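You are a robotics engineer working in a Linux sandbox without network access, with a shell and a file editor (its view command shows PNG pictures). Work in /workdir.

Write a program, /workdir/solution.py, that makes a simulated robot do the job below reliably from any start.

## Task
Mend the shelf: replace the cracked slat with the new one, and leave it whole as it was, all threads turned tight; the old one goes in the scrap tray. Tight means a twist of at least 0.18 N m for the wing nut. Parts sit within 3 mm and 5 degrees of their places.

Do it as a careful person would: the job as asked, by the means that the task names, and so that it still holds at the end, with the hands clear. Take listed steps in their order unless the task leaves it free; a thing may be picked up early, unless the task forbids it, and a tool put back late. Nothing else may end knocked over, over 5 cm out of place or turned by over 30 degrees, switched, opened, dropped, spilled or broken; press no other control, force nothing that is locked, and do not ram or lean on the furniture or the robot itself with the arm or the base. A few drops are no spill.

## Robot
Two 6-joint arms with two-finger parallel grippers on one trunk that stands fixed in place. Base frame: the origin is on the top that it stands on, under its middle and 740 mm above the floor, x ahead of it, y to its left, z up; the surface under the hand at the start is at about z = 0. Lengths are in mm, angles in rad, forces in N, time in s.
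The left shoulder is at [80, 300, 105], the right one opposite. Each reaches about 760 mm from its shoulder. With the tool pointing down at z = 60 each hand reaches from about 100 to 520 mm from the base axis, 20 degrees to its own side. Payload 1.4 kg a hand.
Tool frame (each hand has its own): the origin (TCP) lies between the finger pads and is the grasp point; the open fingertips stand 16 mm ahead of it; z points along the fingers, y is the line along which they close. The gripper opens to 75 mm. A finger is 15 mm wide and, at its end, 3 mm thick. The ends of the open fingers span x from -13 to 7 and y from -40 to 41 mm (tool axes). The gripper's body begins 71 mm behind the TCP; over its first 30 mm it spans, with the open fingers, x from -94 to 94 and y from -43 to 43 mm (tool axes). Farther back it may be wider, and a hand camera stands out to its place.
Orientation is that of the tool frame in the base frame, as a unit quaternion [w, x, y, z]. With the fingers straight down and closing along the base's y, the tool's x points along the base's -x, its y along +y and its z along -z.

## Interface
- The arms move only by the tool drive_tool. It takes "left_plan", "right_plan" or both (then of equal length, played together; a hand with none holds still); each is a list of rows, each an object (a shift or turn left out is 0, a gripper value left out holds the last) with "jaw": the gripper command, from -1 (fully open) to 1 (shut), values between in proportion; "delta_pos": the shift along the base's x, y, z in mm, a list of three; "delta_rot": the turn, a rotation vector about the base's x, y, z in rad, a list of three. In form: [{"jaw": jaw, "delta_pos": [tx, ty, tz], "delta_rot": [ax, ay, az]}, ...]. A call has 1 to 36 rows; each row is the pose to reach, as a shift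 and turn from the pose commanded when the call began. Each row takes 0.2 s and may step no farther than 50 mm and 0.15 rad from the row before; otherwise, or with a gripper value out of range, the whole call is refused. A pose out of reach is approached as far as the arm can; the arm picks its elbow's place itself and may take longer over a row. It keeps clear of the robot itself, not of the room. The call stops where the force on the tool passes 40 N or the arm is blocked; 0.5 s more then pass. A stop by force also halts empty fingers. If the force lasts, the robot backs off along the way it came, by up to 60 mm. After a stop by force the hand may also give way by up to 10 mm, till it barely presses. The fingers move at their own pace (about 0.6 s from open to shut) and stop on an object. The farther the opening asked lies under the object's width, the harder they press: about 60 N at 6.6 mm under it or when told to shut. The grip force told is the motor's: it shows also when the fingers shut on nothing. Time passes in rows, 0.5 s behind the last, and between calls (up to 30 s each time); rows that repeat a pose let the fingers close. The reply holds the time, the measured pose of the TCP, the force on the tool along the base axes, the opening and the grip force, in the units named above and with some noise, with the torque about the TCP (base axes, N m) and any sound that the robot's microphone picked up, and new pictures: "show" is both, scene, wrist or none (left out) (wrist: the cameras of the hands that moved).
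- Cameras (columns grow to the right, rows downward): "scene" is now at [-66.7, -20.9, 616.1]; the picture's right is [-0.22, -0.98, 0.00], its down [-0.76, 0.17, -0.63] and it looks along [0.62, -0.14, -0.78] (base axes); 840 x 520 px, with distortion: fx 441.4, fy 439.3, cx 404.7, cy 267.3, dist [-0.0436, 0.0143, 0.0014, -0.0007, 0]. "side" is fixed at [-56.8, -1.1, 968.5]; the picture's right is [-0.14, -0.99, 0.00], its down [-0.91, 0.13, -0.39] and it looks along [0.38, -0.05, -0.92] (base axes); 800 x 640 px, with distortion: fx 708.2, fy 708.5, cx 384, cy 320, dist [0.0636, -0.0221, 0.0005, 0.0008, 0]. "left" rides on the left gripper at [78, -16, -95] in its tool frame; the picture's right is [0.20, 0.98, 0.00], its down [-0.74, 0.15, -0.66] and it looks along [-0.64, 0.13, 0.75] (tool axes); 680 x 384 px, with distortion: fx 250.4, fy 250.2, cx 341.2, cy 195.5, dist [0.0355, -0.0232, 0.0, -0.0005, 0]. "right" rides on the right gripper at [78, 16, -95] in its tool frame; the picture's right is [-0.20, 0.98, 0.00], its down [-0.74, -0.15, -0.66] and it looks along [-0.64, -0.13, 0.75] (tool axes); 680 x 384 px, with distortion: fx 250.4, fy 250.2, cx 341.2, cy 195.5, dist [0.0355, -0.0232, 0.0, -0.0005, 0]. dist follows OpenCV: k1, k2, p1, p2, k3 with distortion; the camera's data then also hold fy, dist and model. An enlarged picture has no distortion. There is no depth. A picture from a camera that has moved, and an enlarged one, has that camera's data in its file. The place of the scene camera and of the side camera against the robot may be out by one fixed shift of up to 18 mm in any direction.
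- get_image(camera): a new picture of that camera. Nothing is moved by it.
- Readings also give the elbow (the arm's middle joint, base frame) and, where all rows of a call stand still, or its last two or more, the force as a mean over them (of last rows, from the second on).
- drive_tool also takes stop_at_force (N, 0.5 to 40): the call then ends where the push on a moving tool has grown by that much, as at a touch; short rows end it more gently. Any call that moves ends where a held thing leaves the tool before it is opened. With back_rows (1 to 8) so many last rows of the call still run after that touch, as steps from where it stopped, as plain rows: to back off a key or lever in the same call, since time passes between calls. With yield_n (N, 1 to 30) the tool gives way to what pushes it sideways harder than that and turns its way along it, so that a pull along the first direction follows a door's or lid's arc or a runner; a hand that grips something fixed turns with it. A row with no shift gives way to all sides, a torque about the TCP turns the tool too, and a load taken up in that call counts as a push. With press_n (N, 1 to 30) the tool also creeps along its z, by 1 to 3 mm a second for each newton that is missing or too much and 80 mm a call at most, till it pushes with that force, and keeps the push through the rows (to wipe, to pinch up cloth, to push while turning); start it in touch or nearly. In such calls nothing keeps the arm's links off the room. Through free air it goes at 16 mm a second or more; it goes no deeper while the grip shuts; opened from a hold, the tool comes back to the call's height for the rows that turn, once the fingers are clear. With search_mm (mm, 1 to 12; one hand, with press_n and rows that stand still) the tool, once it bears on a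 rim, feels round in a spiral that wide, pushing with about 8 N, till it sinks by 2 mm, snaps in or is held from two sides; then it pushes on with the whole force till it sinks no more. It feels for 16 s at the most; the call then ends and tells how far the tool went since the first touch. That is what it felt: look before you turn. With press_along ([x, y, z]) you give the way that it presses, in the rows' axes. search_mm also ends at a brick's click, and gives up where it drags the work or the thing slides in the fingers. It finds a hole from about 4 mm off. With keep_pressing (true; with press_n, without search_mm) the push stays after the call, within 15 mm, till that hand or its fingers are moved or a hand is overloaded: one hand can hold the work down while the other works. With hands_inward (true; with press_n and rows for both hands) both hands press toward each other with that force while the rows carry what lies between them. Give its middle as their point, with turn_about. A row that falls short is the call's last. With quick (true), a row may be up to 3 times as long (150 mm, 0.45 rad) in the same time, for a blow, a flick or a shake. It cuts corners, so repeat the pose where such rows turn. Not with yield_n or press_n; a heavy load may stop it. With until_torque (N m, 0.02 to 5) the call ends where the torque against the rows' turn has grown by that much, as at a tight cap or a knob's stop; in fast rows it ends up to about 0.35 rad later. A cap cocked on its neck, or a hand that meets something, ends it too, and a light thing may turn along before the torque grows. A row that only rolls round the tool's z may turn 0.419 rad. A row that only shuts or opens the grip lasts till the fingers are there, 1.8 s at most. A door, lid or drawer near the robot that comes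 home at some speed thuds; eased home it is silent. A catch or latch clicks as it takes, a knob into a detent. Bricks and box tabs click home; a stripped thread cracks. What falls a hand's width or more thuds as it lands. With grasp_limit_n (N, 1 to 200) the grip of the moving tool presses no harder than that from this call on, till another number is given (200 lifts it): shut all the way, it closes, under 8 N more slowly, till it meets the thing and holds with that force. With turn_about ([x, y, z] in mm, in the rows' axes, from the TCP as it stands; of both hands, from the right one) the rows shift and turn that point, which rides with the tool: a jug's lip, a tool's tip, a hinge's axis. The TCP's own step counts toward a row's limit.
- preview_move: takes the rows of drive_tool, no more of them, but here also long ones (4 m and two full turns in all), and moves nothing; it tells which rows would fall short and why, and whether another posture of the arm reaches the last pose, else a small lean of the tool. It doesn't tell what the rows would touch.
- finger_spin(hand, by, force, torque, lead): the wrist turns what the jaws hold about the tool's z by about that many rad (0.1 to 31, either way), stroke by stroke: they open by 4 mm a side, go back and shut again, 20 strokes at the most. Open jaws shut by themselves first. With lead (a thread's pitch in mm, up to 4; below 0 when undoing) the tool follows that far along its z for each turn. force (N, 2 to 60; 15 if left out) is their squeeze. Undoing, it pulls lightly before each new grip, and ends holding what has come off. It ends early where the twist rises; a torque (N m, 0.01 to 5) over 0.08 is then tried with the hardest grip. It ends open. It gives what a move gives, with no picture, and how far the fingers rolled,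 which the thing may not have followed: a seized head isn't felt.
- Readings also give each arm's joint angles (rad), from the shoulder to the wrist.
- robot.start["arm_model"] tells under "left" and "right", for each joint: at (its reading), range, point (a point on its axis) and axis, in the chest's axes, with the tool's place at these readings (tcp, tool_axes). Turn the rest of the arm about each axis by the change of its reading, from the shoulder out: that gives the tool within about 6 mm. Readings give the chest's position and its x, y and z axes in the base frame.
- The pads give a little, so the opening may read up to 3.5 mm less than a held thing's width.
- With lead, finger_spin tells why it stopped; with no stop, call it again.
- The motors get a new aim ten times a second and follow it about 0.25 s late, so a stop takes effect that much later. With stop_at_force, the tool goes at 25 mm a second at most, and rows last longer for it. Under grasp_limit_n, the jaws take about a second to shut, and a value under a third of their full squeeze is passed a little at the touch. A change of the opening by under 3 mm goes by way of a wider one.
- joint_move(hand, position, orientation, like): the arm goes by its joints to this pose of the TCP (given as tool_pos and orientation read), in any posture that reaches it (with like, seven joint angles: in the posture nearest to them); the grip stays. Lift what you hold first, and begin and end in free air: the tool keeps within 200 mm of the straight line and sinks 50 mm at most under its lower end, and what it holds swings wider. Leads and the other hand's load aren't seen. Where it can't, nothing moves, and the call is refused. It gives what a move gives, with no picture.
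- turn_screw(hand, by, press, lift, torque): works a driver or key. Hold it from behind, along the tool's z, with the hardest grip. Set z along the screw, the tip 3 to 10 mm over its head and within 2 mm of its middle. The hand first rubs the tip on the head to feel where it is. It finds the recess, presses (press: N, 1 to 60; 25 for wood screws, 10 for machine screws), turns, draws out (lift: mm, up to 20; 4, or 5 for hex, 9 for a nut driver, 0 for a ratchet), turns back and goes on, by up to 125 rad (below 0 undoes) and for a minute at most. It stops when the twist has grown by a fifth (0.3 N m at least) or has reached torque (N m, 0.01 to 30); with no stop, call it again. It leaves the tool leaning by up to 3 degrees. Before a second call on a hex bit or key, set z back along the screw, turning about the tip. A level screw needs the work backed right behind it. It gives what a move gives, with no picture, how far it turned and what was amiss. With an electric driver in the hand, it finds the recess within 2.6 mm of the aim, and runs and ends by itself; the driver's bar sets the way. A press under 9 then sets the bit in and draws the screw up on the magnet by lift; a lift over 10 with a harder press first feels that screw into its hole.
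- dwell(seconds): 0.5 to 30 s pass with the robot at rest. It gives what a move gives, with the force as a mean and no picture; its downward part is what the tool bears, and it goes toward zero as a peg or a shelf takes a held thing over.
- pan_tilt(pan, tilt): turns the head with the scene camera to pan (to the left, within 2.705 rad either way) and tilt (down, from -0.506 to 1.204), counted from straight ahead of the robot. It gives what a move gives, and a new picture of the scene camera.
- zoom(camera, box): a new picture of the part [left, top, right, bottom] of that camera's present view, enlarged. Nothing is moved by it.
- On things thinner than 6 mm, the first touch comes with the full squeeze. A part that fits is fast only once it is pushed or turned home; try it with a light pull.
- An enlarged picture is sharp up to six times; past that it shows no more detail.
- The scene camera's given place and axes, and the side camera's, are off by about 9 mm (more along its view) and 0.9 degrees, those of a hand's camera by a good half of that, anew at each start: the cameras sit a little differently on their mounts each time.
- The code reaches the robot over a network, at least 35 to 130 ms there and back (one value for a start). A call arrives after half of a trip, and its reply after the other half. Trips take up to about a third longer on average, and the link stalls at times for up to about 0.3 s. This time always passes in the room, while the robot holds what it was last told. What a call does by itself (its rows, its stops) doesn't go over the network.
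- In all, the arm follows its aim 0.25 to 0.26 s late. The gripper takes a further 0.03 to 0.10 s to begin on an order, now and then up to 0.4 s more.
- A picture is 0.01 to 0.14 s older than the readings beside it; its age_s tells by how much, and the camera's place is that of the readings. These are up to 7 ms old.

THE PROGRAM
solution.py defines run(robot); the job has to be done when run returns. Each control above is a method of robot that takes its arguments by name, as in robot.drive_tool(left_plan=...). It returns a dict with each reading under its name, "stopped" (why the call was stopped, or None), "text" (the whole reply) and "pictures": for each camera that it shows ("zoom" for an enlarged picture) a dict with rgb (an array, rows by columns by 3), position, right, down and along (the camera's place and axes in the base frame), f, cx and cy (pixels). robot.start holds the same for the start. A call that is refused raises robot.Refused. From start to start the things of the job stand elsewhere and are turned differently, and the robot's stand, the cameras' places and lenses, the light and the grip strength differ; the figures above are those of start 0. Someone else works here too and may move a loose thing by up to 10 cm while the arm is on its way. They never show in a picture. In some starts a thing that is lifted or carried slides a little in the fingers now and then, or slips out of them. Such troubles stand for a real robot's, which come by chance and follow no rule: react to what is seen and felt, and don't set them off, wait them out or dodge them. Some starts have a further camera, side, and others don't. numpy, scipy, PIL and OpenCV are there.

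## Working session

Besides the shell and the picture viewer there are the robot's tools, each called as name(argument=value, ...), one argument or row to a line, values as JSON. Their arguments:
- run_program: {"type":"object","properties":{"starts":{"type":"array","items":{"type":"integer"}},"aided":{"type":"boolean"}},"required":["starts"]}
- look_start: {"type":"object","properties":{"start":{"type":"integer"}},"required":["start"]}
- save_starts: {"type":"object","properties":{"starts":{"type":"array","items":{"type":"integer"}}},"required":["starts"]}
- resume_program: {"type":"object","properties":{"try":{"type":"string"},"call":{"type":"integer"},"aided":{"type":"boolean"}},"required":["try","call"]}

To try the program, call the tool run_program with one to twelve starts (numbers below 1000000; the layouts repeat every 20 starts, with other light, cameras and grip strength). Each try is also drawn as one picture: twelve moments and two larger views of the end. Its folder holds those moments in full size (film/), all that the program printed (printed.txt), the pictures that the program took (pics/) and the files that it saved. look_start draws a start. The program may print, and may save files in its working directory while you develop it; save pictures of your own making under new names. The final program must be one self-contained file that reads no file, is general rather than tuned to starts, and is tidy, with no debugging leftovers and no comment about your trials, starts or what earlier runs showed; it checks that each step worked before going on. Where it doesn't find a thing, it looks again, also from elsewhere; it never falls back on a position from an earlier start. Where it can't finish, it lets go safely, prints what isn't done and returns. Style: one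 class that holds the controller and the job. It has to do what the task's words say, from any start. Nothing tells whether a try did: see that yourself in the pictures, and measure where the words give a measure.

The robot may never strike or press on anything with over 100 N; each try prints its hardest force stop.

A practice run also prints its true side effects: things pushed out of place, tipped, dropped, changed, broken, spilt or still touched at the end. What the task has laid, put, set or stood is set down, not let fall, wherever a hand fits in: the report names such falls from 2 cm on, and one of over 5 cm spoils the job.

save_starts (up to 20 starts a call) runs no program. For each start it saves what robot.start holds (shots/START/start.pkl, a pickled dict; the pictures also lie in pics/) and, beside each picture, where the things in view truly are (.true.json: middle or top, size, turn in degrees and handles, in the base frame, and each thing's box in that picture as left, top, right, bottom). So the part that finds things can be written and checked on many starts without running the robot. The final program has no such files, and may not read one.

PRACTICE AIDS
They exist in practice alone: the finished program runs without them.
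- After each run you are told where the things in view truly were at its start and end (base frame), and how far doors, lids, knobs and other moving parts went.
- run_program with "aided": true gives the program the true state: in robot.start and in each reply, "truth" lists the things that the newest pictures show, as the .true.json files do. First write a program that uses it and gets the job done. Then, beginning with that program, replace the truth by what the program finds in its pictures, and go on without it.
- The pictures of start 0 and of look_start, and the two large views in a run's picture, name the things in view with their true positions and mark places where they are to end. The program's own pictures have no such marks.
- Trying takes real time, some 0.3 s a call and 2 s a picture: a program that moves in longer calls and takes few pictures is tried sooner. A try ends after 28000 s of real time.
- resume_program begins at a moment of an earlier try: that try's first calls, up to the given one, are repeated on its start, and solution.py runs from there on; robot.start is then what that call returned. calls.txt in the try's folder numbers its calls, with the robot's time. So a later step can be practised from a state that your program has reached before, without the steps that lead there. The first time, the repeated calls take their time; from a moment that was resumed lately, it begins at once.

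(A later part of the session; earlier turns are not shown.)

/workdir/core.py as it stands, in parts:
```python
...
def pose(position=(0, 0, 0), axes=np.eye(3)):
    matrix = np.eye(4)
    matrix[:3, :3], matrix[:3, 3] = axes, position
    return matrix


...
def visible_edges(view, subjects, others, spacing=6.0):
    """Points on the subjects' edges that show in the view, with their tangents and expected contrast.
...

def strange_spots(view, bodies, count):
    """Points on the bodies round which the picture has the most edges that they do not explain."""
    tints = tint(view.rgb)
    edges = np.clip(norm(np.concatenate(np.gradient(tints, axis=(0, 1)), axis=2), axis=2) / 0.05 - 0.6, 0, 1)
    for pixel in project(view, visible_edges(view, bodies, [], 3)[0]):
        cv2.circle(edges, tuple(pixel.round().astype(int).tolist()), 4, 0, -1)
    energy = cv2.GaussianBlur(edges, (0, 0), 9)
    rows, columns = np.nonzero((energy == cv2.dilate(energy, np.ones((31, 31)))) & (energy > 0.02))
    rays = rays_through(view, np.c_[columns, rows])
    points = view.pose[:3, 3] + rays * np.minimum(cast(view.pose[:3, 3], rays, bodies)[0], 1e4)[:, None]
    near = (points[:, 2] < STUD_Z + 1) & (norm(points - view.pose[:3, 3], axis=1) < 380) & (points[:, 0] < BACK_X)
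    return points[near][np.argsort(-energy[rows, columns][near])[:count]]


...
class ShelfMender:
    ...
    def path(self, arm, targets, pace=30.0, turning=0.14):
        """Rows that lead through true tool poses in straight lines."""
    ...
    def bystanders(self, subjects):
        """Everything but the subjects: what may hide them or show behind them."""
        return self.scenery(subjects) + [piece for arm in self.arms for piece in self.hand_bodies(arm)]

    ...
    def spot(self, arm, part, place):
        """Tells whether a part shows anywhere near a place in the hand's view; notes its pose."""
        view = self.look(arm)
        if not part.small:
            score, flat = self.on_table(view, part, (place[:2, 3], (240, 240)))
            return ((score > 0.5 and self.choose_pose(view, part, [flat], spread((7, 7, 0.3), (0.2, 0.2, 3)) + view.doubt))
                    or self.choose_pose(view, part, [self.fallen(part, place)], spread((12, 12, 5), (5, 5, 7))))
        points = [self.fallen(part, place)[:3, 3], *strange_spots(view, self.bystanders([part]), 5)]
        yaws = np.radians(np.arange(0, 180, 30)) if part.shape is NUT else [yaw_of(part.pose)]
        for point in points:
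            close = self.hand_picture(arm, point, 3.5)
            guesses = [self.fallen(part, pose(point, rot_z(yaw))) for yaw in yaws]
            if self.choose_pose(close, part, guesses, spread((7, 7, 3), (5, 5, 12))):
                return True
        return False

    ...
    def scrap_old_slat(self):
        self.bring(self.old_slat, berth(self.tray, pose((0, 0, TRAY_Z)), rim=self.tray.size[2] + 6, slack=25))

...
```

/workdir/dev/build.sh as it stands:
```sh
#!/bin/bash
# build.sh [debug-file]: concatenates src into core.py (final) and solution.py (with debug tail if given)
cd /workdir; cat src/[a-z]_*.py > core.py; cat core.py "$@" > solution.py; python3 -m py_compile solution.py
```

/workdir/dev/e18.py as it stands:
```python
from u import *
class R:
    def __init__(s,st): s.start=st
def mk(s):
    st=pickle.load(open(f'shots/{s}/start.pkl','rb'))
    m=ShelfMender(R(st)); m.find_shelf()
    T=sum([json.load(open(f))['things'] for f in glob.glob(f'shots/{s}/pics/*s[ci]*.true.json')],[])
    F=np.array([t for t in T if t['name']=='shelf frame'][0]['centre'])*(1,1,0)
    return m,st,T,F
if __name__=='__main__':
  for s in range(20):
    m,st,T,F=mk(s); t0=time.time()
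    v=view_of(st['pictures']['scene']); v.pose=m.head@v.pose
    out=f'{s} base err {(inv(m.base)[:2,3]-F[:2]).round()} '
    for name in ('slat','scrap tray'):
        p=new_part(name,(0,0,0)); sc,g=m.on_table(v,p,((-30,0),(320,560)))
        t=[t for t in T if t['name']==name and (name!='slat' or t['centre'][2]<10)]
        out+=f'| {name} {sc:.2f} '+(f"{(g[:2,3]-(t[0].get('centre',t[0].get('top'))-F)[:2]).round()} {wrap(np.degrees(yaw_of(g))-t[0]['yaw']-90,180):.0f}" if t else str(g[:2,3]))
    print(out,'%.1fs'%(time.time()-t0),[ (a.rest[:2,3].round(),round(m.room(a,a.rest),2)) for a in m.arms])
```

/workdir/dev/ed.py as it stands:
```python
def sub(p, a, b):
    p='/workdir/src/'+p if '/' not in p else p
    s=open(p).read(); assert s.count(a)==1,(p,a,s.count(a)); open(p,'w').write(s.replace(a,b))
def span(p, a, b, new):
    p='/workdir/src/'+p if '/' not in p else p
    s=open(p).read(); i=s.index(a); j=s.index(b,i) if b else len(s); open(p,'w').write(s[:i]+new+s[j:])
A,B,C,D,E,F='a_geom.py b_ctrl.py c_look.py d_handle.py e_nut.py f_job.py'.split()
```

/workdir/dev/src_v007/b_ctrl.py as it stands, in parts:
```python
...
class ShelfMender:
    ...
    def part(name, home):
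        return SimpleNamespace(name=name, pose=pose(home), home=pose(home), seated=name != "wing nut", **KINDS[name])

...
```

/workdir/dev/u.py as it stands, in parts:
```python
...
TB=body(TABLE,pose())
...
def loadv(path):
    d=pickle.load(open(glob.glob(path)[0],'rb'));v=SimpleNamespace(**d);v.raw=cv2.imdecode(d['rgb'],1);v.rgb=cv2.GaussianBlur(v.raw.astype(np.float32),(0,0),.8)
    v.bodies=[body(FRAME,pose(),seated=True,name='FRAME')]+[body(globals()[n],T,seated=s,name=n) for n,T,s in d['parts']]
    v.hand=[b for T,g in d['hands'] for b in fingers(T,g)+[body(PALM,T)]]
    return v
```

```bash
cd /workdir && cat > dev/e20.py <<'EOF'
from u import *
for run,ns in (('007_start10',(79,80,81)),('007_start0',(78,79,80)),('007_start7',(99,100,101))):
  for n in ns:
    v=loadv(f'runs/{run}/v{n:03d}*'); out=''
    for k in (7,8,9,10):
        p=v.bodies[k]; t0=time.time()
        P=strange_spots(v,[TB]+[b for b in v.bodies if b is not p]+v.hand,12)
        d=norm(P[:,:2]-p.pose[:2,3],axis=1)
        vis=len(visible_edges(v,[p],v.hand)[0])
        out+=f'{p.name} vis{vis} rank {d.argmin()}/{len(P)} d {d.min():.0f} | '
    print(run,n,out,'%.1f'%(time.time()-t0))
EOF
python3 dev/e20.py
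```

```text
007_start10 79 COLLAR vis49 rank 0/12 d 3 | COLLAR vis49 rank 0/12 d 4 | NUT vis69 rank 1/12 d 6 | NUT vis69 rank 1/12 d 14 |  0.1
007_start10 80 COLLAR vis9 rank 2/12 d 9 | COLLAR vis17 rank 0/12 d 6 | NUT vis79 rank 0/12 d 8 | NUT vis75 rank 0/12 d 8 |  0.1
007_start10 81 COLLAR vis49 rank 0/12 d 2 | COLLAR vis14 rank 2/12 d 57 | NUT vis75 rank 0/12 d 11 | NUT vis61 rank 0/12 d 12 |  0.1
007_start0 78 COLLAR vis49 rank 0/12 d 3 | COLLAR vis49 rank 0/12 d 4 | NUT vis72 rank 0/12 d 8 | NUT vis67 rank 1/12 d 13 |  0.1
007_start0 79 COLLAR vis0 rank 0/12 d 26 | COLLAR vis0 rank 1/12 d 15 | NUT vis72 rank 0/12 d 7 | NUT vis76 rank 0/12 d 9 |  0.1
007_start0 80 COLLAR vis49 rank 0/12 d 1 | COLLAR vis11 rank 2/12 d 63 | NUT vis74 rank 0/12 d 7 | NUT vis65 rank 0/12 d 13 |  0.1
007_start7 99 COLLAR vis49 rank 0/12 d 3 | COLLAR vis49 rank 0/12 d 4 | NUT vis72 rank 0/12 d 7 | NUT vis71 rank 1/12 d 10 |  0.1
007_start7 100 COLLAR vis15 rank 0/12 d 5 | COLLAR vis22 rank 0/12 d 5 | NUT vis71 rank 0/12 d 7 | NUT vis74 rank 0/12 d 8 |  0.1
007_start7 101 COLLAR vis49 rank 0/12 d 2 | COLLAR vis26 rank 1/12 d 9 | NUT vis72 rank 0/12 d 6 | NUT vis63 rank 0/12 d 13 |  0.1
```

```bash
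cd /workdir && python3 - <<'EOF'
import sys; sys.path.insert(0,'dev')
from ed import *
sub(A,'''def strange_spots(view, bodies, count):
    """Points on the bodies round which''','''def strange_spots(view, bodies, height, count):
    """Points at a height over the bodies round which''')
sub(A,"    return points[near][np.argsort(-energy[rows, columns][near])[:count]]\n","    best = np.flatnonzero(near)[np.argsort(-energy[rows, columns][near])[:count]]\n    return points[best] + rays[best] * height / rays[best, 2:]\n")
sub(C,"self.bystanders([part]), 5)","self.bystanders([part]), 0.6 * part.size[2], 5)")
sub(F,"slack=25","slack=45")
EOF
dev/build.sh dev/dbg.py
```

```text
(no output)
```

run_program(
  starts=[0,1,2,3,4,5,6,8,9,11,12,19],
  aided=true,
)

```text
start 0: the program ran to its end; ended at 3000 s after 1197 calls; force stops 0; side effects: none; picture: runs/008_start0/film.png
truly, at the start (base frame, mm): slat middle [328.0, 2.0, 26.0], turned -90.0 degrees; slat middle [328.0, -64.0, 26.0], turned -90.0 degrees; slat middle [286.0, -353.0, 6.0], turned 105.0 degrees; slat middle [328.0, -196.0, 26.0], turned -90.0 degrees; holding batten middle [234.0, -97.0, 39.0], turned -90.0 degrees; spacer collar middle [234.0, -97.0, 50.0], turned -90.0 degrees; holding batten middle [422.0, -97.0, 39.0], turned -90.0 degrees; spacer collar middle [422.0, -97.0, 50.0], turned -90.0 degrees; wing nut middle [234.0, -97.0, 64.0], turned -90.0 degrees; wing nut middle [422.0, -97.0, 64.0], turned -90.0 degrees; cracked slat middle [328.0, -130.0, 26.0], turned -90.0 degrees; scrap top [333.0, 283.0, 4.0], turned -90.0 degrees; scrap tray middle [333.0, 283.0, 18.0], turned -90.0 degrees; shelf frame middle [328.0, -97.0, 32.0], turned -90.0 degrees; leaflet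 middle [585.0, -69.0, 133.0], turned -92.0 degrees
truly, at the end (base frame, mm): slat middle [328.0, 2.0, 26.0], turned -90.0 degrees; slat middle [328.0, -64.0, 26.0], turned -90.0 degrees; slat middle [329.0, -130.0, 26.0], turned 90.0 degrees; slat middle [328.0, -196.0, 26.0], turned -90.0 degrees; holding batten middle [235.0, -96.0, 39.0], turned -90.0 degrees; spacer collar middle [234.0, -96.0, 50.0], turned -89.0 degrees; holding batten middle [422.0, -97.0, 39.0], turned -90.0 degrees; spacer collar middle [422.0, -97.0, 50.0], turned -90.0 degrees; wing nut middle [281.0, -61.0, 42.0], turned -89.0 degrees; wing nut middle [422.0, -97.0, 64.0], turned -130.0 degrees; cracked slat middle [337.0, 283.0, 10.0], turned -90.0 degrees; scrap top [333.0, 283.0, 4.0], turned -90.0 degrees; scrap tray middle [333.0, 283.0, 18.0], turned -90.0 degrees; shelf frame middle [328.0, -97.0, 32.0], turned -90.0 degrees; leaflet middle [585.0, -69.0, 133.0], turned -92.0 degrees
Looking again: the batten slipped out of the fingers.
Looking again: the slat slipped out of the fingers.
Looking again: the batten does not go down.
Looking again: the fingers missed the wing nut.
Looking again: the fingers missed the wing nut.
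Looking again: the fingers missed the wing nut.
Looking again: the fingers missed the wing nut.
Looking again: the fingers missed the wing nut.
Looking again: the fingers missed the wing nut.
Starting again: a wing nut does not turn as it should.
Looking again: the wing nut does not show on its stud.
Looking again: the wing nut does not show on its stud.
Looking again: the wing nut does not show on its stud.
Looking again: the wing nut does not show on its stud.
Looking again: the wing nut does not show on its stud.
Looking again: the wing nut does not show on its stud.
Starting again: a wing nut does not turn as it should.
Looking again: the wing nut does not show on its stud.
Looking again: the fingers missed the wing nut.
Looking again: the fingers missed the wing nut.
Looking again: the fingers missed the wing nut.
Looking again: the fingers missed the wing nut.
Looking again: the fingers missed the wing nut.
Starting again: a wing nut does not turn as it should.
Looking again: the fingers missed the wing nut.
Looking again: the fingers missed the wing nut.
Looking again: the fingers missed the wing nut.
Looking again: the fingers missed the wing nut.
Looking again: the fingers missed the wing nut.
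Looking again: the fingers missed the wing nut.
Starting again: a wing nut does not turn as it should.
Stopped: a wing nut does not go on.  Not done: tightening the wing nuts; taking the hands clear.

start 1: the program ran to its end; ended at 1946 s after 816 calls; force stops 1, the hardest at 40 N; side effects: none; picture: runs/008_start1/film.png
truly, at the start (base frame, mm): slat middle [328.0, 102.0, 26.0], turned -90.0 degrees; slat middle [328.0, 36.0, 26.0], turned -90.0 degrees; slat middle [349.0, -345.0, 6.0], turned 162.0 degrees; slat middle [328.0, -96.0, 26.0], turned -90.0 degrees; holding batten middle [234.0, 3.0, 39.0], turned -90.0 degrees; spacer collar middle [234.0, 3.0, 50.0], turned -90.0 degrees; holding batten middle [422.0, 3.0, 39.0], turned -90.0 degrees; spacer collar middle [422.0, 3.0, 50.0], turned -90.0 degrees; wing nut middle [234.0, 3.0, 64.0], turned -90.0 degrees; wing nut middle [422.0, 3.0, 64.0], turned -90.0 degrees; cracked slat middle [328.0, -30.0, 26.0], turned -90.0 degrees; scrap top [333.0, 383.0, 4.0], turned -90.0 degrees; scrap tray middle [333.0, 383.0, 18.0], turned -90.0 degrees; shelf frame middle [328.0, 3.0, 32.0], turned -90.0 degrees; leaflet middle [584.0, -6.0, 133.0], turned -90.0 degrees
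truly, at the end (base frame, mm): slat middle [328.0, 102.0, 26.0], turned -90.0 degrees; slat middle [328.0, 36.0, 26.0], turned -90.0 degrees; slat middle [328.0, -30.0, 26.0], turned 90.0 degrees; slat middle [327.0, -96.0, 26.0], turned -90.0 degrees; holding batten middle [234.0, 3.0, 39.0], turned -90.0 degrees; spacer collar middle [234.0, 3.0, 50.0], turned -88.0 degrees; holding batten middle [421.0, 4.0, 39.0], turned -90.0 degrees; spacer collar middle [421.0, 3.0, 50.0], turned -90.0 degrees; wing nut middle [233.0, 3.0, 64.0], turned -122.0 degrees; wing nut middle [421.0, 3.0, 64.0], turned -132.0 degrees; cracked slat middle [339.0, 383.0, 10.0], turned -90.0 degrees; scrap top [333.0, 383.0, 4.0], turned -90.0 degrees; scrap tray middle [333.0, 383.0, 18.0], turned -90.0 degrees; shelf frame middle [327.0, 3.0, 32.0], turned -90.0 degrees
Looking again: the batten slipped out of the fingers.
Looking again: the wing nut does not show on its stud.
Looking again: the wing nut does not show on its stud.
Looking again: the wing nut does not show on its stud.
Looking again: the wing nut does not show on its stud.
The shelf is mended.

start 2: the program ran to its end; ended at 1870 s after 693 calls; force stops 0; side effects: none; picture: runs/008_start2/film.png
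truly, at the start (base frame, mm): slat middle [378.0, -48.0, 26.0], turned -90.0 degrees; slat middle [378.0, -114.0, 26.0], turned -90.0 degrees; slat middle [196.0, -429.0, 6.0], turned 102.0 degrees; slat middle [378.0, -246.0, 26.0], turned -90.0 degrees; holding batten middle [284.0, -147.0, 39.0], turned -90.0 degrees; spacer collar middle [284.0, -147.0, 50.0], turned -90.0 degrees; holding batten middle [472.0, -147.0, 39.0], turned -90.0 degrees; spacer collar middle [472.0, -147.0, 50.0], turned -90.0 degrees; wing nut middle [284.0, -147.0, 64.0], turned -90.0 degrees; wing nut middle [472.0, -147.0, 64.0], turned -90.0 degrees; cracked slat middle [378.0, -180.0, 26.0], turned -90.0 degrees; scrap top [383.0, 233.0, 4.0], turned -90.0 degrees; scrap tray middle [383.0, 233.0, 18.0], turned -90.0 degrees; shelf frame middle [378.0, -147.0, 32.0], turned -90.0 degrees; leaflet middle [629.0, -156.0, 133.0], turned -95.0 degrees
truly, at the end (base frame, mm): slat middle [379.0, -48.0, 26.0], turned -90.0 degrees; slat middle [378.0, -114.0, 26.0], turned -90.0 degrees; slat middle [377.0, -180.0, 26.0], turned 90.0 degrees; slat middle [377.0, -246.0, 26.0], turned -90.0 degrees; holding batten middle [284.0, -146.0, 39.0], turned -90.0 degrees; spacer collar middle [284.0, -147.0, 50.0], turned -89.0 degrees; holding batten middle [472.0, -147.0, 39.0], turned -90.0 degrees; spacer collar middle [472.0, -147.0, 50.0], turned -92.0 degrees; wing nut middle [284.0, -146.0, 64.0], turned -131.0 degrees; wing nut middle [472.0, -147.0, 64.0], turned 146.0 degrees; cracked slat middle [385.0, 233.0, 10.0], turned -90.0 degrees; scrap top [383.0, 233.0, 4.0], turned -90.0 degrees; scrap tray middle [383.0, 233.0, 18.0], turned -90.0 degrees; shelf frame middle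 [378.0, -147.0, 32.0], turned -90.0 degrees
Looking again: the batten slipped out of the fingers.
The shelf is mended.

start 3: the program ran to its end; ended at 2176 s after 986 calls; force stops 0; side effects: none; picture: runs/008_start3/film.png
truly, at the start (base frame, mm): slat middle [378.0, 52.0, 26.0], turned -90.0 degrees; slat middle [378.0, -14.0, 26.0], turned -90.0 degrees; slat middle [384.0, -401.0, 6.0], turned 37.0 degrees; slat middle [378.0, -146.0, 26.0], turned -90.0 degrees; holding batten middle [284.0, -47.0, 39.0], turned -90.0 degrees; spacer collar middle [284.0, -47.0, 50.0], turned -90.0 degrees; holding batten middle [472.0, -47.0, 39.0], turned -90.0 degrees; spacer collar middle [472.0, -47.0, 50.0], turned -90.0 degrees; wing nut middle [284.0, -47.0, 64.0], turned -90.0 degrees; wing nut middle [472.0, -47.0, 64.0], turned -90.0 degrees; cracked slat middle [378.0, -80.0, 26.0], turned -90.0 degrees; scrap top [383.0, 333.0, 4.0], turned -90.0 degrees; scrap tray middle [383.0, 333.0, 18.0], turned -90.0 degrees; shelf frame middle [378.0, -47.0, 32.0], turned -90.0 degrees; leaflet middle [624.0, -71.0, 133.0], turned -87.0 degrees
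truly, at the end (base frame, mm): slat middle [379.0, 51.0, 26.0], turned -90.0 degrees; slat middle [378.0, -15.0, 26.0], turned -90.0 degrees; slat middle [377.0, -80.0, 26.0], turned 90.0 degrees; slat middle [378.0, -146.0, 26.0], turned -90.0 degrees; holding batten middle [284.0, -48.0, 39.0], turned -90.0 degrees; spacer collar middle [284.0, -47.0, 50.0], turned -90.0 degrees; holding batten middle [472.0, -48.0, 39.0], turned -90.0 degrees; spacer collar middle [473.0, -47.0, 50.0], turned -90.0 degrees; wing nut middle [350.0, -41.0, 7.0], turned 157.0 degrees; wing nut middle [472.0, -48.0, 64.0], turned -152.0 degrees; cracked slat middle [380.0, 332.0, 10.0], turned -90.0 degrees; scrap top [383.0, 333.0, 4.0], turned -90.0 degrees; scrap tray middle [383.0, 333.0, 18.0], turned -90.0 degrees; shelf frame middle [378.0, -48.0, 32.0], turned -90.0 degrees
Starting again: the wing nut slipped out of the fingers.
Stopped: the wing nut is not to be found.  Not done: tightening the wing nuts; taking the hands clear.

start 4: the program ran to its end; ended at 75 s after 23 calls; force stops 0; side effects: none; picture: runs/008_start4/film.png
truly, at the start (base frame, mm): slat middle [378.0, 252.0, 26.0], turned -90.0 degrees; slat middle [378.0, 186.0, 26.0], turned -90.0 degrees; slat middle [182.0, -104.0, 6.0], turned -126.0 degrees; slat middle [378.0, 54.0, 26.0], turned -90.0 degrees; holding batten middle [284.0, 153.0, 39.0], turned -90.0 degrees; spacer collar middle [284.0, 153.0, 50.0], turned -90.0 degrees; holding batten middle [472.0, 153.0, 39.0], turned -90.0 degrees; spacer collar middle [472.0, 153.0, 50.0], turned -90.0 degrees; wing nut middle [284.0, 153.0, 64.0], turned -90.0 degrees; wing nut middle [472.0, 153.0, 64.0],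 turned -90.0 degrees; cracked slat middle [378.0, 120.0, 26.0], turned -90.0 degrees; scrap top [383.0, 533.0, 4.0], turned -90.0 degrees; shelf frame middle [378.0, 153.0, 32.0], turned -90.0 degrees; leaflet middle [624.0, 176.0, 133.0], turned -84.0 degrees; scrap tray middle [383.0, 533.0, 18.0], turned -90.0 degrees
truly, at the end (base frame, mm): slat middle [378.0, 252.0, 26.0], turned -90.0 degrees; slat middle [378.0, 186.0, 26.0], turned -90.0 degrees; slat middle [182.0, -104.0, 6.0], turned -126.0 degrees; slat middle [378.0, 54.0, 26.0], turned -90.0 degrees; holding batten middle [284.0, 153.0, 39.0], turned -90.0 degrees; spacer collar middle [284.0, 153.0, 50.0], turned -90.0 degrees; holding batten middle [472.0, 153.0, 39.0], turned -90.0 degrees; spacer collar middle [472.0, 153.0, 50.0], turned -90.0 degrees; wing nut middle [284.0, 153.0, 64.0], turned -90.0 degrees; wing nut middle [472.0, 153.0, 64.0], turned -90.0 degrees; cracked slat middle [378.0, 120.0, 26.0], turned -90.0 degrees; scrap top [383.0, 533.0, 4.0], turned -90.0 degrees; scrap tray middle [383.0, 533.0, 18.0], turned -90.0 degrees; shelf frame middle [378.0, 153.0, 32.0], turned -90.0 degrees
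Stopped: the right arm is blocked.  Not done: finding the things; taking off the wing nuts, collars and battens; laying the cracked slat in the scrap tray; putting in the new slat; putting back the battens and collars; tightening the wing nuts; taking the hands clear.

start 5: the program ran to its end; ended at 1762 s after 648 calls; force stops 0; side effects: none; picture: runs/008_start5/film.png
truly, at the start (base frame, mm): slat middle [378.0, -48.0, 26.0], turned -90.0 degrees; slat middle [378.0, -114.0, 26.0], turned -90.0 degrees; slat middle [469.0, -493.0, 6.0], turned 158.0 degrees; slat middle [378.0, -246.0, 26.0], turned -90.0 degrees; holding batten middle [284.0, -147.0, 39.0], turned -90.0 degrees; spacer collar middle [284.0, -147.0, 50.0], turned -90.0 degrees; holding batten middle [472.0, -147.0, 39.0], turned -90.0 degrees; spacer collar middle [472.0, -147.0, 50.0], turned -90.0 degrees; wing nut middle [284.0, -147.0, 64.0], turned -90.0 degrees; wing nut middle [472.0, -147.0, 64.0], turned -90.0 degrees; cracked slat middle [378.0, -180.0, 26.0], turned -90.0 degrees; scrap top [383.0, 233.0, 4.0], turned -90.0 degrees; scrap tray middle [383.0, 233.0, 18.0], turned -90.0 degrees; shelf frame middle [378.0, -147.0, 32.0], turned -90.0 degrees; leaflet middle [628.0, -90.0, 133.0], turned -86.0 degrees
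truly, at the end (base frame, mm): slat middle [378.0, -48.0, 26.0], turned -90.0 degrees; slat middle [378.0, -114.0, 26.0], turned -90.0 degrees; slat middle [377.0, -180.0, 26.0], turned 90.0 degrees; slat middle [377.0, -246.0, 26.0], turned -90.0 degrees; holding batten middle [284.0, -146.0, 39.0], turned -90.0 degrees; spacer collar middle [284.0, -146.0, 50.0], turned -90.0 degrees; holding batten middle [471.0, -147.0, 39.0], turned -90.0 degrees; spacer collar middle [472.0, -147.0, 50.0], turned -90.0 degrees; wing nut middle [284.0, -146.0, 64.0], turned 90.0 degrees; wing nut middle [472.0, -147.0, 64.0], turned -165.0 degrees; cracked slat middle [391.0, 231.0, 10.0], turned -90.0 degrees; scrap top [383.0, 233.0, 4.0], turned -90.0 degrees; scrap tray middle [383.0, 233.0, 18.0], turned -90.0 degrees; shelf frame middle [378.0, -146.0, 32.0], turned -90.0 degrees
The shelf is mended.

start 6: the program ran to its end; ended at 2160 s after 851 calls; force stops 0; side effects: none; picture: runs/008_start6/film.png
truly, at the start (base frame, mm): slat middle [278.0, 52.0, 26.0], turned -90.0 degrees; slat middle [278.0, -14.0, 26.0], turned -90.0 degrees; slat middle [251.0, -335.0, 6.0], turned -54.0 degrees; slat middle [278.0, -146.0, 26.0], turned -90.0 degrees; holding batten middle [184.0, -47.0, 39.0], turned -90.0 degrees; spacer collar middle [184.0, -47.0, 50.0], turned -90.0 degrees; holding batten middle [372.0, -47.0, 39.0], turned -90.0 degrees; spacer collar middle [372.0, -47.0, 50.0], turned -90.0 degrees; wing nut middle [184.0, -47.0, 64.0], turned -90.0 degrees; wing nut middle [372.0, -47.0, 64.0], turned -90.0 degrees; cracked slat middle [278.0, -80.0, 26.0], turned -90.0 degrees; scrap top [283.0, 333.0, 4.0], turned -90.0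 degrees; scrap tray middle [283.0, 333.0, 18.0], turned -90.0 degrees; leaflet middle [520.0, -128.0, 133.0], turned -95.0 degrees; shelf frame middle [278.0, -47.0, 32.0], turned -90.0 degrees
truly, at the end (base frame, mm): slat middle [277.0, 51.0, 26.0], turned -90.0 degrees; slat middle [277.0, -15.0, 26.0], turned -90.0 degrees; slat middle [277.0, -81.0, 26.0], turned -90.0 degrees; slat middle [277.0, -147.0, 26.0], turned -90.0 degrees; holding batten middle [184.0, -47.0, 39.0], turned -90.0 degrees; spacer collar middle [184.0, -48.0, 50.0], turned -90.0 degrees; holding batten middle [371.0, -47.0, 39.0], turned -90.0 degrees; spacer collar middle [371.0, -48.0, 50.0], turned -91.0 degrees; wing nut middle [183.0, -47.0, 64.0], turned 118.0 degrees; wing nut middle [371.0, -48.0, 64.0], turned -132.0 degrees; cracked slat middle [292.0, 333.0, 10.0], turned -90.0 degrees; scrap top [283.0, 333.0, 4.0], turned -90.0 degrees; scrap tray middle [283.0, 333.0, 18.0], turned -90.0 degrees; leaflet middle [520.0, -127.0, 133.0], turned -95.0 degrees; shelf frame middle [277.0, -48.0, 32.0], turned -90.0 degrees
Looking again: the batten does not go down.
Looking again: the slat does not go down.
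While freeing the hand: the slat does not go down.
Looking again: the wing nut does not show on its stud.
The shelf is mended.

start 8: the program ran to its end; ended at 1572 s after 608 calls; force stops 0; side effects: none; picture: runs/008_start8/film.png
truly, at the start (base frame, mm): slat middle [378.0, 152.0, 26.0], turned -90.0 degrees; slat middle [378.0, 86.0, 26.0], turned -90.0 degrees; slat middle [183.0, -189.0, 6.0], turned -82.0 degrees; slat middle [378.0, -46.0, 26.0], turned -90.0 degrees; holding batten middle [284.0, 53.0, 39.0], turned -90.0 degrees; spacer collar middle [284.0, 53.0, 50.0], turned -90.0 degrees; holding batten middle [472.0, 53.0, 39.0], turned -90.0 degrees; spacer collar middle [472.0, 53.0, 50.0], turned -90.0 degrees; wing nut middle [284.0, 53.0, 64.0], turned -90.0 degrees; wing nut middle [472.0, 53.0, 64.0], turned -90.0 degrees; cracked slat middle [378.0, 20.0, 26.0], turned -90.0 degrees; scrap top [383.0, 433.0, 4.0], turned -90.0 degrees; scrap tray middle [383.0, 433.0, 18.0], turned -90.0 degrees; shelf frame middle [378.0, 53.0, 32.0], turned -90.0 degrees; leaflet middle [635.0, -50.0, 133.0], turned -88.0 degrees
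truly, at the end (base frame, mm): slat middle [379.0, 153.0, 26.0], turned -90.0 degrees; slat middle [378.0, 87.0, 26.0], turned -90.0 degrees; slat middle [383.0, 0.0, 37.0], turned -90.0 degrees; slat middle [378.0, -46.0, 26.0], turned -90.0 degrees; holding batten middle [217.0, 53.0, 7.0], turned -90.0 degrees; spacer collar middle [335.0, 152.0, 36.0], turned -90.0 degrees; holding batten middle [395.0, 36.0, 38.0], turned 0.0 degrees; spacer collar middle [401.0, 153.0, 36.0], turned -90.0 degrees; wing nut middle [332.0, 86.0, 43.0], turned -89.0 degrees; wing nut middle [402.0, 85.0, 43.0], turned -90.0 degrees; cracked slat middle [386.0, 432.0, 10.0], turned -90.0 degrees; scrap top [383.0, 433.0, 4.0], turned -90.0 degrees; scrap tray middle [383.0, 433.0, 18.0], turned -90.0 degrees; leaflet middle [635.0, -50.0, 133.0], turned -88.0 degrees; shelf frame middle [378.0, 54.0, 32.0], turned -90.0 degrees
Looking again: the fingers missed the wing nut.
Looking again: the cracked slat does not go down.
Looking again: the cracked slat does not go down.
Looking again: the slat does not go down.
Looking again: the slat is not where it was.
Looking again: the fingers missed the slat.
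Looking again: the fingers missed the slat.
Looking again: the fingers missed the slat.
Looking again: the fingers missed the slat.
Stopped: the slat does not get to its place.  Not done: putting in the new slat; putting back the battens and collars; tightening the wing nuts; taking the hands clear.

start 9: the program ran to its end; ended at 1263 s after 477 calls; force stops 1, the hardest at 53 N; side effects: none; picture: runs/008_start9/film.png
truly, at the start (base frame, mm): slat middle [378.0, 52.0, 26.0], turned -90.0 degrees; slat middle [378.0, -14.0, 26.0], turned -90.0 degrees; slat middle [302.0, -313.0, 6.0], turned 45.0 degrees; slat middle [378.0, -146.0, 26.0], turned -90.0 degrees; holding batten middle [284.0, -47.0, 39.0], turned -90.0 degrees; spacer collar middle [284.0, -47.0, 50.0], turned -90.0 degrees; holding batten middle [472.0, -47.0, 39.0], turned -90.0 degrees; spacer collar middle [472.0, -47.0, 50.0], turned -90.0 degrees; wing nut middle [284.0, -47.0, 64.0], turned -90.0 degrees; wing nut middle [472.0, -47.0, 64.0], turned -90.0 degrees; cracked slat middle [378.0, -80.0, 26.0], turned -90.0 degrees; scrap top [383.0, 333.0, 4.0], turned -90.0 degrees; scrap tray middle [383.0, 333.0, 18.0], turned -90.0 degrees; shelf frame middle [378.0, -47.0, 32.0], turned -90.0 degrees; leaflet middle [633.0, -14.0, 133.0], turned -89.0 degrees
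truly, at the end (base frame, mm): slat middle [378.0, 52.0, 26.0], turned -90.0 degrees; slat middle [379.0, -15.0, 26.0], turned -90.0 degrees; slat middle [302.0, -313.0, 6.0], turned 45.0 degrees; slat middle [379.0, -147.0, 26.0], turned -90.0 degrees; holding batten middle [218.0, -46.0, 7.0], turned -90.0 degrees; spacer collar middle [329.0, 51.0, 36.0], turned -90.0 degrees; holding batten middle [357.0, -146.0, 39.0], turned -180.0 degrees; spacer collar middle [401.0, 53.0, 36.0], turned -90.0 degrees; wing nut middle [333.0, -11.0, 43.0], turned -90.0 degrees; wing nut middle [400.0, -14.0, 43.0], turned -90.0 degrees; cracked slat middle [330.0, 296.0, 29.0], turned -90.0 degrees; scrap top [397.0, 328.0, 4.0], turned -90.0 degrees; scrap tray middle [397.0, 328.0, 18.0], turned -90.0 degrees; shelf frame middle [379.0, -48.0, 32.0], turned -90.0 degrees
Looking again: the batten is not where it was laid.
Looking again: the cracked slat does not go down.
While freeing the hand: the cracked slat does not go down.
Stopped: the scrap tray is not to be found.  Not done: laying the cracked slat in the scrap tray; putting in the new slat; putting back the battens and collars; tightening the wing nuts; taking the hands clear.

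start 11: the program ran to its end; ended at 2984 s after 1254 calls; force stops 0; side effects: none; picture: runs/008_start11/film.png
truly, at the start (base frame, mm): slat middle [378.0, 102.0, 26.0], turned -90.0 degrees; slat middle [378.0, 36.0, 26.0], turned -90.0 degrees; slat middle [389.0, -287.0, 6.0], turned -111.0 degrees; slat middle [378.0, -96.0, 26.0], turned -90.0 degrees; holding batten middle [284.0, 3.0, 39.0], turned -90.0 degrees; spacer collar middle [284.0, 3.0, 50.0], turned -90.0 degrees; holding batten middle [472.0, 3.0, 39.0], turned -90.0 degrees; spacer collar middle [472.0, 3.0, 50.0], turned -90.0 degrees; wing nut middle [284.0, 3.0, 64.0], turned -90.0 degrees; wing nut middle [472.0, 3.0, 64.0], turned -90.0 degrees; cracked slat middle [378.0, -30.0, 26.0], turned -90.0 degrees; scrap top [383.0, 383.0, 4.0], turned -90.0 degrees; scrap tray middle [383.0, 383.0, 18.0], turned -90.0 degrees; shelf frame middle [378.0, 3.0, 32.0], turned -90.0 degrees; leaflet middle [628.0, -30.0, 133.0], turned -85.0 degrees
truly, at the end (base frame, mm): slat middle [377.0, 102.0, 26.0], turned -90.0 degrees; slat middle [377.0, 36.0, 26.0], turned -90.0 degrees; slat middle [377.0, -30.0, 26.0], turned -90.0 degrees; slat middle [377.0, -96.0, 26.0], turned -90.0 degrees; holding batten middle [284.0, 4.0, 39.0], turned -90.0 degrees; spacer collar middle [285.0, 4.0, 50.0], turned -88.0 degrees; holding batten middle [471.0, 4.0, 39.0], turned -90.0 degrees; spacer collar middle [471.0, 4.0, 50.0], turned -101.0 degrees; wing nut middle [333.0, 38.0, 42.0], turned -45.0 degrees; wing nut middle [472.0, 3.0, 64.0], turned -92.0 degrees; cracked slat middle [387.0, 383.0, 10.0], turned -90.0 degrees; scrap top [383.0, 383.0, 4.0], turned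 -90.0 degrees; scrap tray middle [383.0, 383.0, 18.0], turned -90.0 degrees; shelf frame middle [378.0, 4.0, 32.0], turned -90.0 degrees
Looking again: the wing nut does not show on its stud.
Looking again: the fingers missed the wing nut.
Looking again: the wing nut does not show on its stud.
Looking again: the fingers missed the wing nut.
Looking again: the fingers missed the wing nut.
Looking again: the wing nut does not show on its stud.
Starting again: a wing nut does not turn as it should.
Looking again: the fingers missed the wing nut.
Looking again: the fingers missed the wing nut.
Looking again: the wing nut does not show on its stud.
Looking again: the wing nut does not show on its stud.
Looking again: the wing nut does not show on its stud.
Looking again: the wing nut does not show on its stud.
Starting again: a wing nut does not turn as it should.
Looking again: the fingers missed the wing nut.
Looking again: the wing nut does not show on its stud.
Looking again: the fingers missed the wing nut.
Looking again: the fingers missed the wing nut.
Looking again: the fingers missed the wing nut.
Looking again: the fingers missed the wing nut.
Starting again: a wing nut does not turn as it should.
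Looking again: the fingers missed the wing nut.
Looking again: the fingers missed the wing nut.
Looking again: the fingers missed the wing nut.
Looking again: the fingers missed the wing nut.
Looking again: the fingers missed the wing nut.
Looking again: the fingers missed the wing nut.
Starting again: a wing nut does not turn as it should.
Stopped: a wing nut does not go on.  Not done: tightening the wing nuts; taking the hands clear.

start 12: the program ran to its end; ended at 2058 s after 829 calls; force stops 0; side effects: none; picture: runs/008_start12/film.png
truly, at the start (base frame, mm): slat middle [378.0, 52.0, 26.0], turned -90.0 degrees; slat middle [378.0, -14.0, 26.0], turned -90.0 degrees; slat middle [229.0, -392.0, 6.0], turned -172.0 degrees; slat middle [378.0, -146.0, 26.0], turned -90.0 degrees; holding batten middle [284.0, -47.0, 39.0], turned -90.0 degrees; spacer collar middle [284.0, -47.0, 50.0], turned -90.0 degrees; holding batten middle [472.0, -47.0, 39.0], turned -90.0 degrees; spacer collar middle [472.0, -47.0, 50.0], turned -90.0 degrees; wing nut middle [284.0, -47.0, 64.0], turned -90.0 degrees; wing nut middle [472.0, -47.0, 64.0], turned -90.0 degrees; cracked slat middle [378.0, -80.0, 26.0], turned -90.0 degrees; scrap top [383.0, 333.0, 4.0], turned -90.0 degrees; scrap tray middle [383.0, 333.0, 18.0], turned -90.0 degrees; shelf frame middle [378.0, -47.0, 32.0], turned -90.0 degrees; leaflet middle [634.0, -15.0, 133.0], turned -94.0 degrees
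truly, at the end (base frame, mm): slat middle [378.0, 52.0, 26.0], turned -90.0 degrees; slat middle [377.0, -14.0, 26.0], turned -90.0 degrees; slat middle [377.0, -79.0, 26.0], turned -90.0 degrees; slat middle [377.0, -146.0, 26.0], turned -90.0 degrees; holding batten middle [283.0, -47.0, 39.0], turned -90.0 degrees; spacer collar middle [283.0, -46.0, 50.0], turned -91.0 degrees; holding batten middle [472.0, -47.0, 39.0], turned -90.0 degrees; spacer collar middle [471.0, -45.0, 50.0], turned -95.0 degrees; wing nut middle [283.0, -46.0, 64.0], turned -126.0 degrees; wing nut middle [471.0, -46.0, 64.0], turned -145.0 degrees; cracked slat middle [383.0, 336.0, 10.0], turned -91.0 degrees; scrap top [383.0, 333.0, 4.0], turned -90.0 degrees; scrap tray middle [383.0, 333.0, 18.0], turned -90.0 degrees; shelf frame middle [377.0, -46.0, 32.0], turned -90.0 degrees
Looking again: the cracked slat does not go down.
While freeing the hand: the cracked slat does not go down.
Looking again: the slat slipped out of the fingers.
The shelf is mended.

start 19: the program ran to its end; ended at 2055 s after 865 calls; force stops 0; side effects: none; picture: runs/008_start19/film.png
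truly, at the start (base frame, mm): slat middle [378.0, 2.0, 26.0], turned -90.0 degrees; slat middle [378.0, -64.0, 26.0], turned -90.0 degrees; slat middle [465.0, -400.0, 6.0], turned 90.0 degrees; slat middle [378.0, -196.0, 26.0], turned -90.0 degrees; holding batten middle [284.0, -97.0, 39.0], turned -90.0 degrees; spacer collar middle [284.0, -97.0, 50.0], turned -90.0 degrees; holding batten middle [472.0, -97.0, 39.0], turned -90.0 degrees; spacer collar middle [472.0, -97.0, 50.0], turned -90.0 degrees; wing nut middle [284.0, -97.0, 64.0], turned -90.0 degrees; wing nut middle [472.0, -97.0, 64.0], turned -90.0 degrees; cracked slat middle [378.0, -130.0, 26.0], turned -90.0 degrees; scrap top [383.0, 283.0, 4.0], turned -90.0 degrees; scrap tray middle [383.0, 283.0, 18.0], turned -90.0 degrees; shelf frame middle [378.0, -97.0, 32.0], turned -90.0 degrees; leaflet middle [643.0, -77.0, 133.0], turned -92.0 degrees
truly, at the end (base frame, mm): slat middle [377.0, 3.0, 26.0], turned -90.0 degrees; slat middle [378.0, -63.0, 26.0], turned -90.0 degrees; slat middle [377.0, -129.0, 26.0], turned 90.0 degrees; slat middle [378.0, -195.0, 26.0], turned -90.0 degrees; holding batten middle [284.0, -96.0, 39.0], turned -90.0 degrees; spacer collar middle [284.0, -97.0, 50.0], turned -94.0 degrees; holding batten middle [472.0, -96.0, 39.0], turned -90.0 degrees; spacer collar middle [471.0, -95.0, 50.0], turned -90.0 degrees; wing nut middle [283.0, -96.0, 64.0], turned -127.0 degrees; wing nut middle [471.0, -96.0, 64.0], turned 177.0 degrees; cracked slat middle [390.0, 290.0, 10.0], turned -92.0 degrees; scrap top [385.0, 288.0, 4.0], turned -91.0 degrees; scrap tray middle [385.0, 288.0, 18.0], turned -91.0 degrees; shelf frame middle [377.0, -96.0, 32.0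], turned -90.0 degrees
Looking again: the slat is not where it was.
The shelf is mended.
```

```bash
cd /workdir && ls && wc -l src/*.py dev/dbg.py
```

```text
__pycache__
core.py
dev
pics
runs
shots
solution.py
src
start0
  424 src/a_geom.py
  262 src/b_ctrl.py
  180 src/c_look.py
  254 src/d_handle.py
  150 src/e_nut.py
  130 src/f_job.py
  177 dev/dbg.py
 1577 total
```

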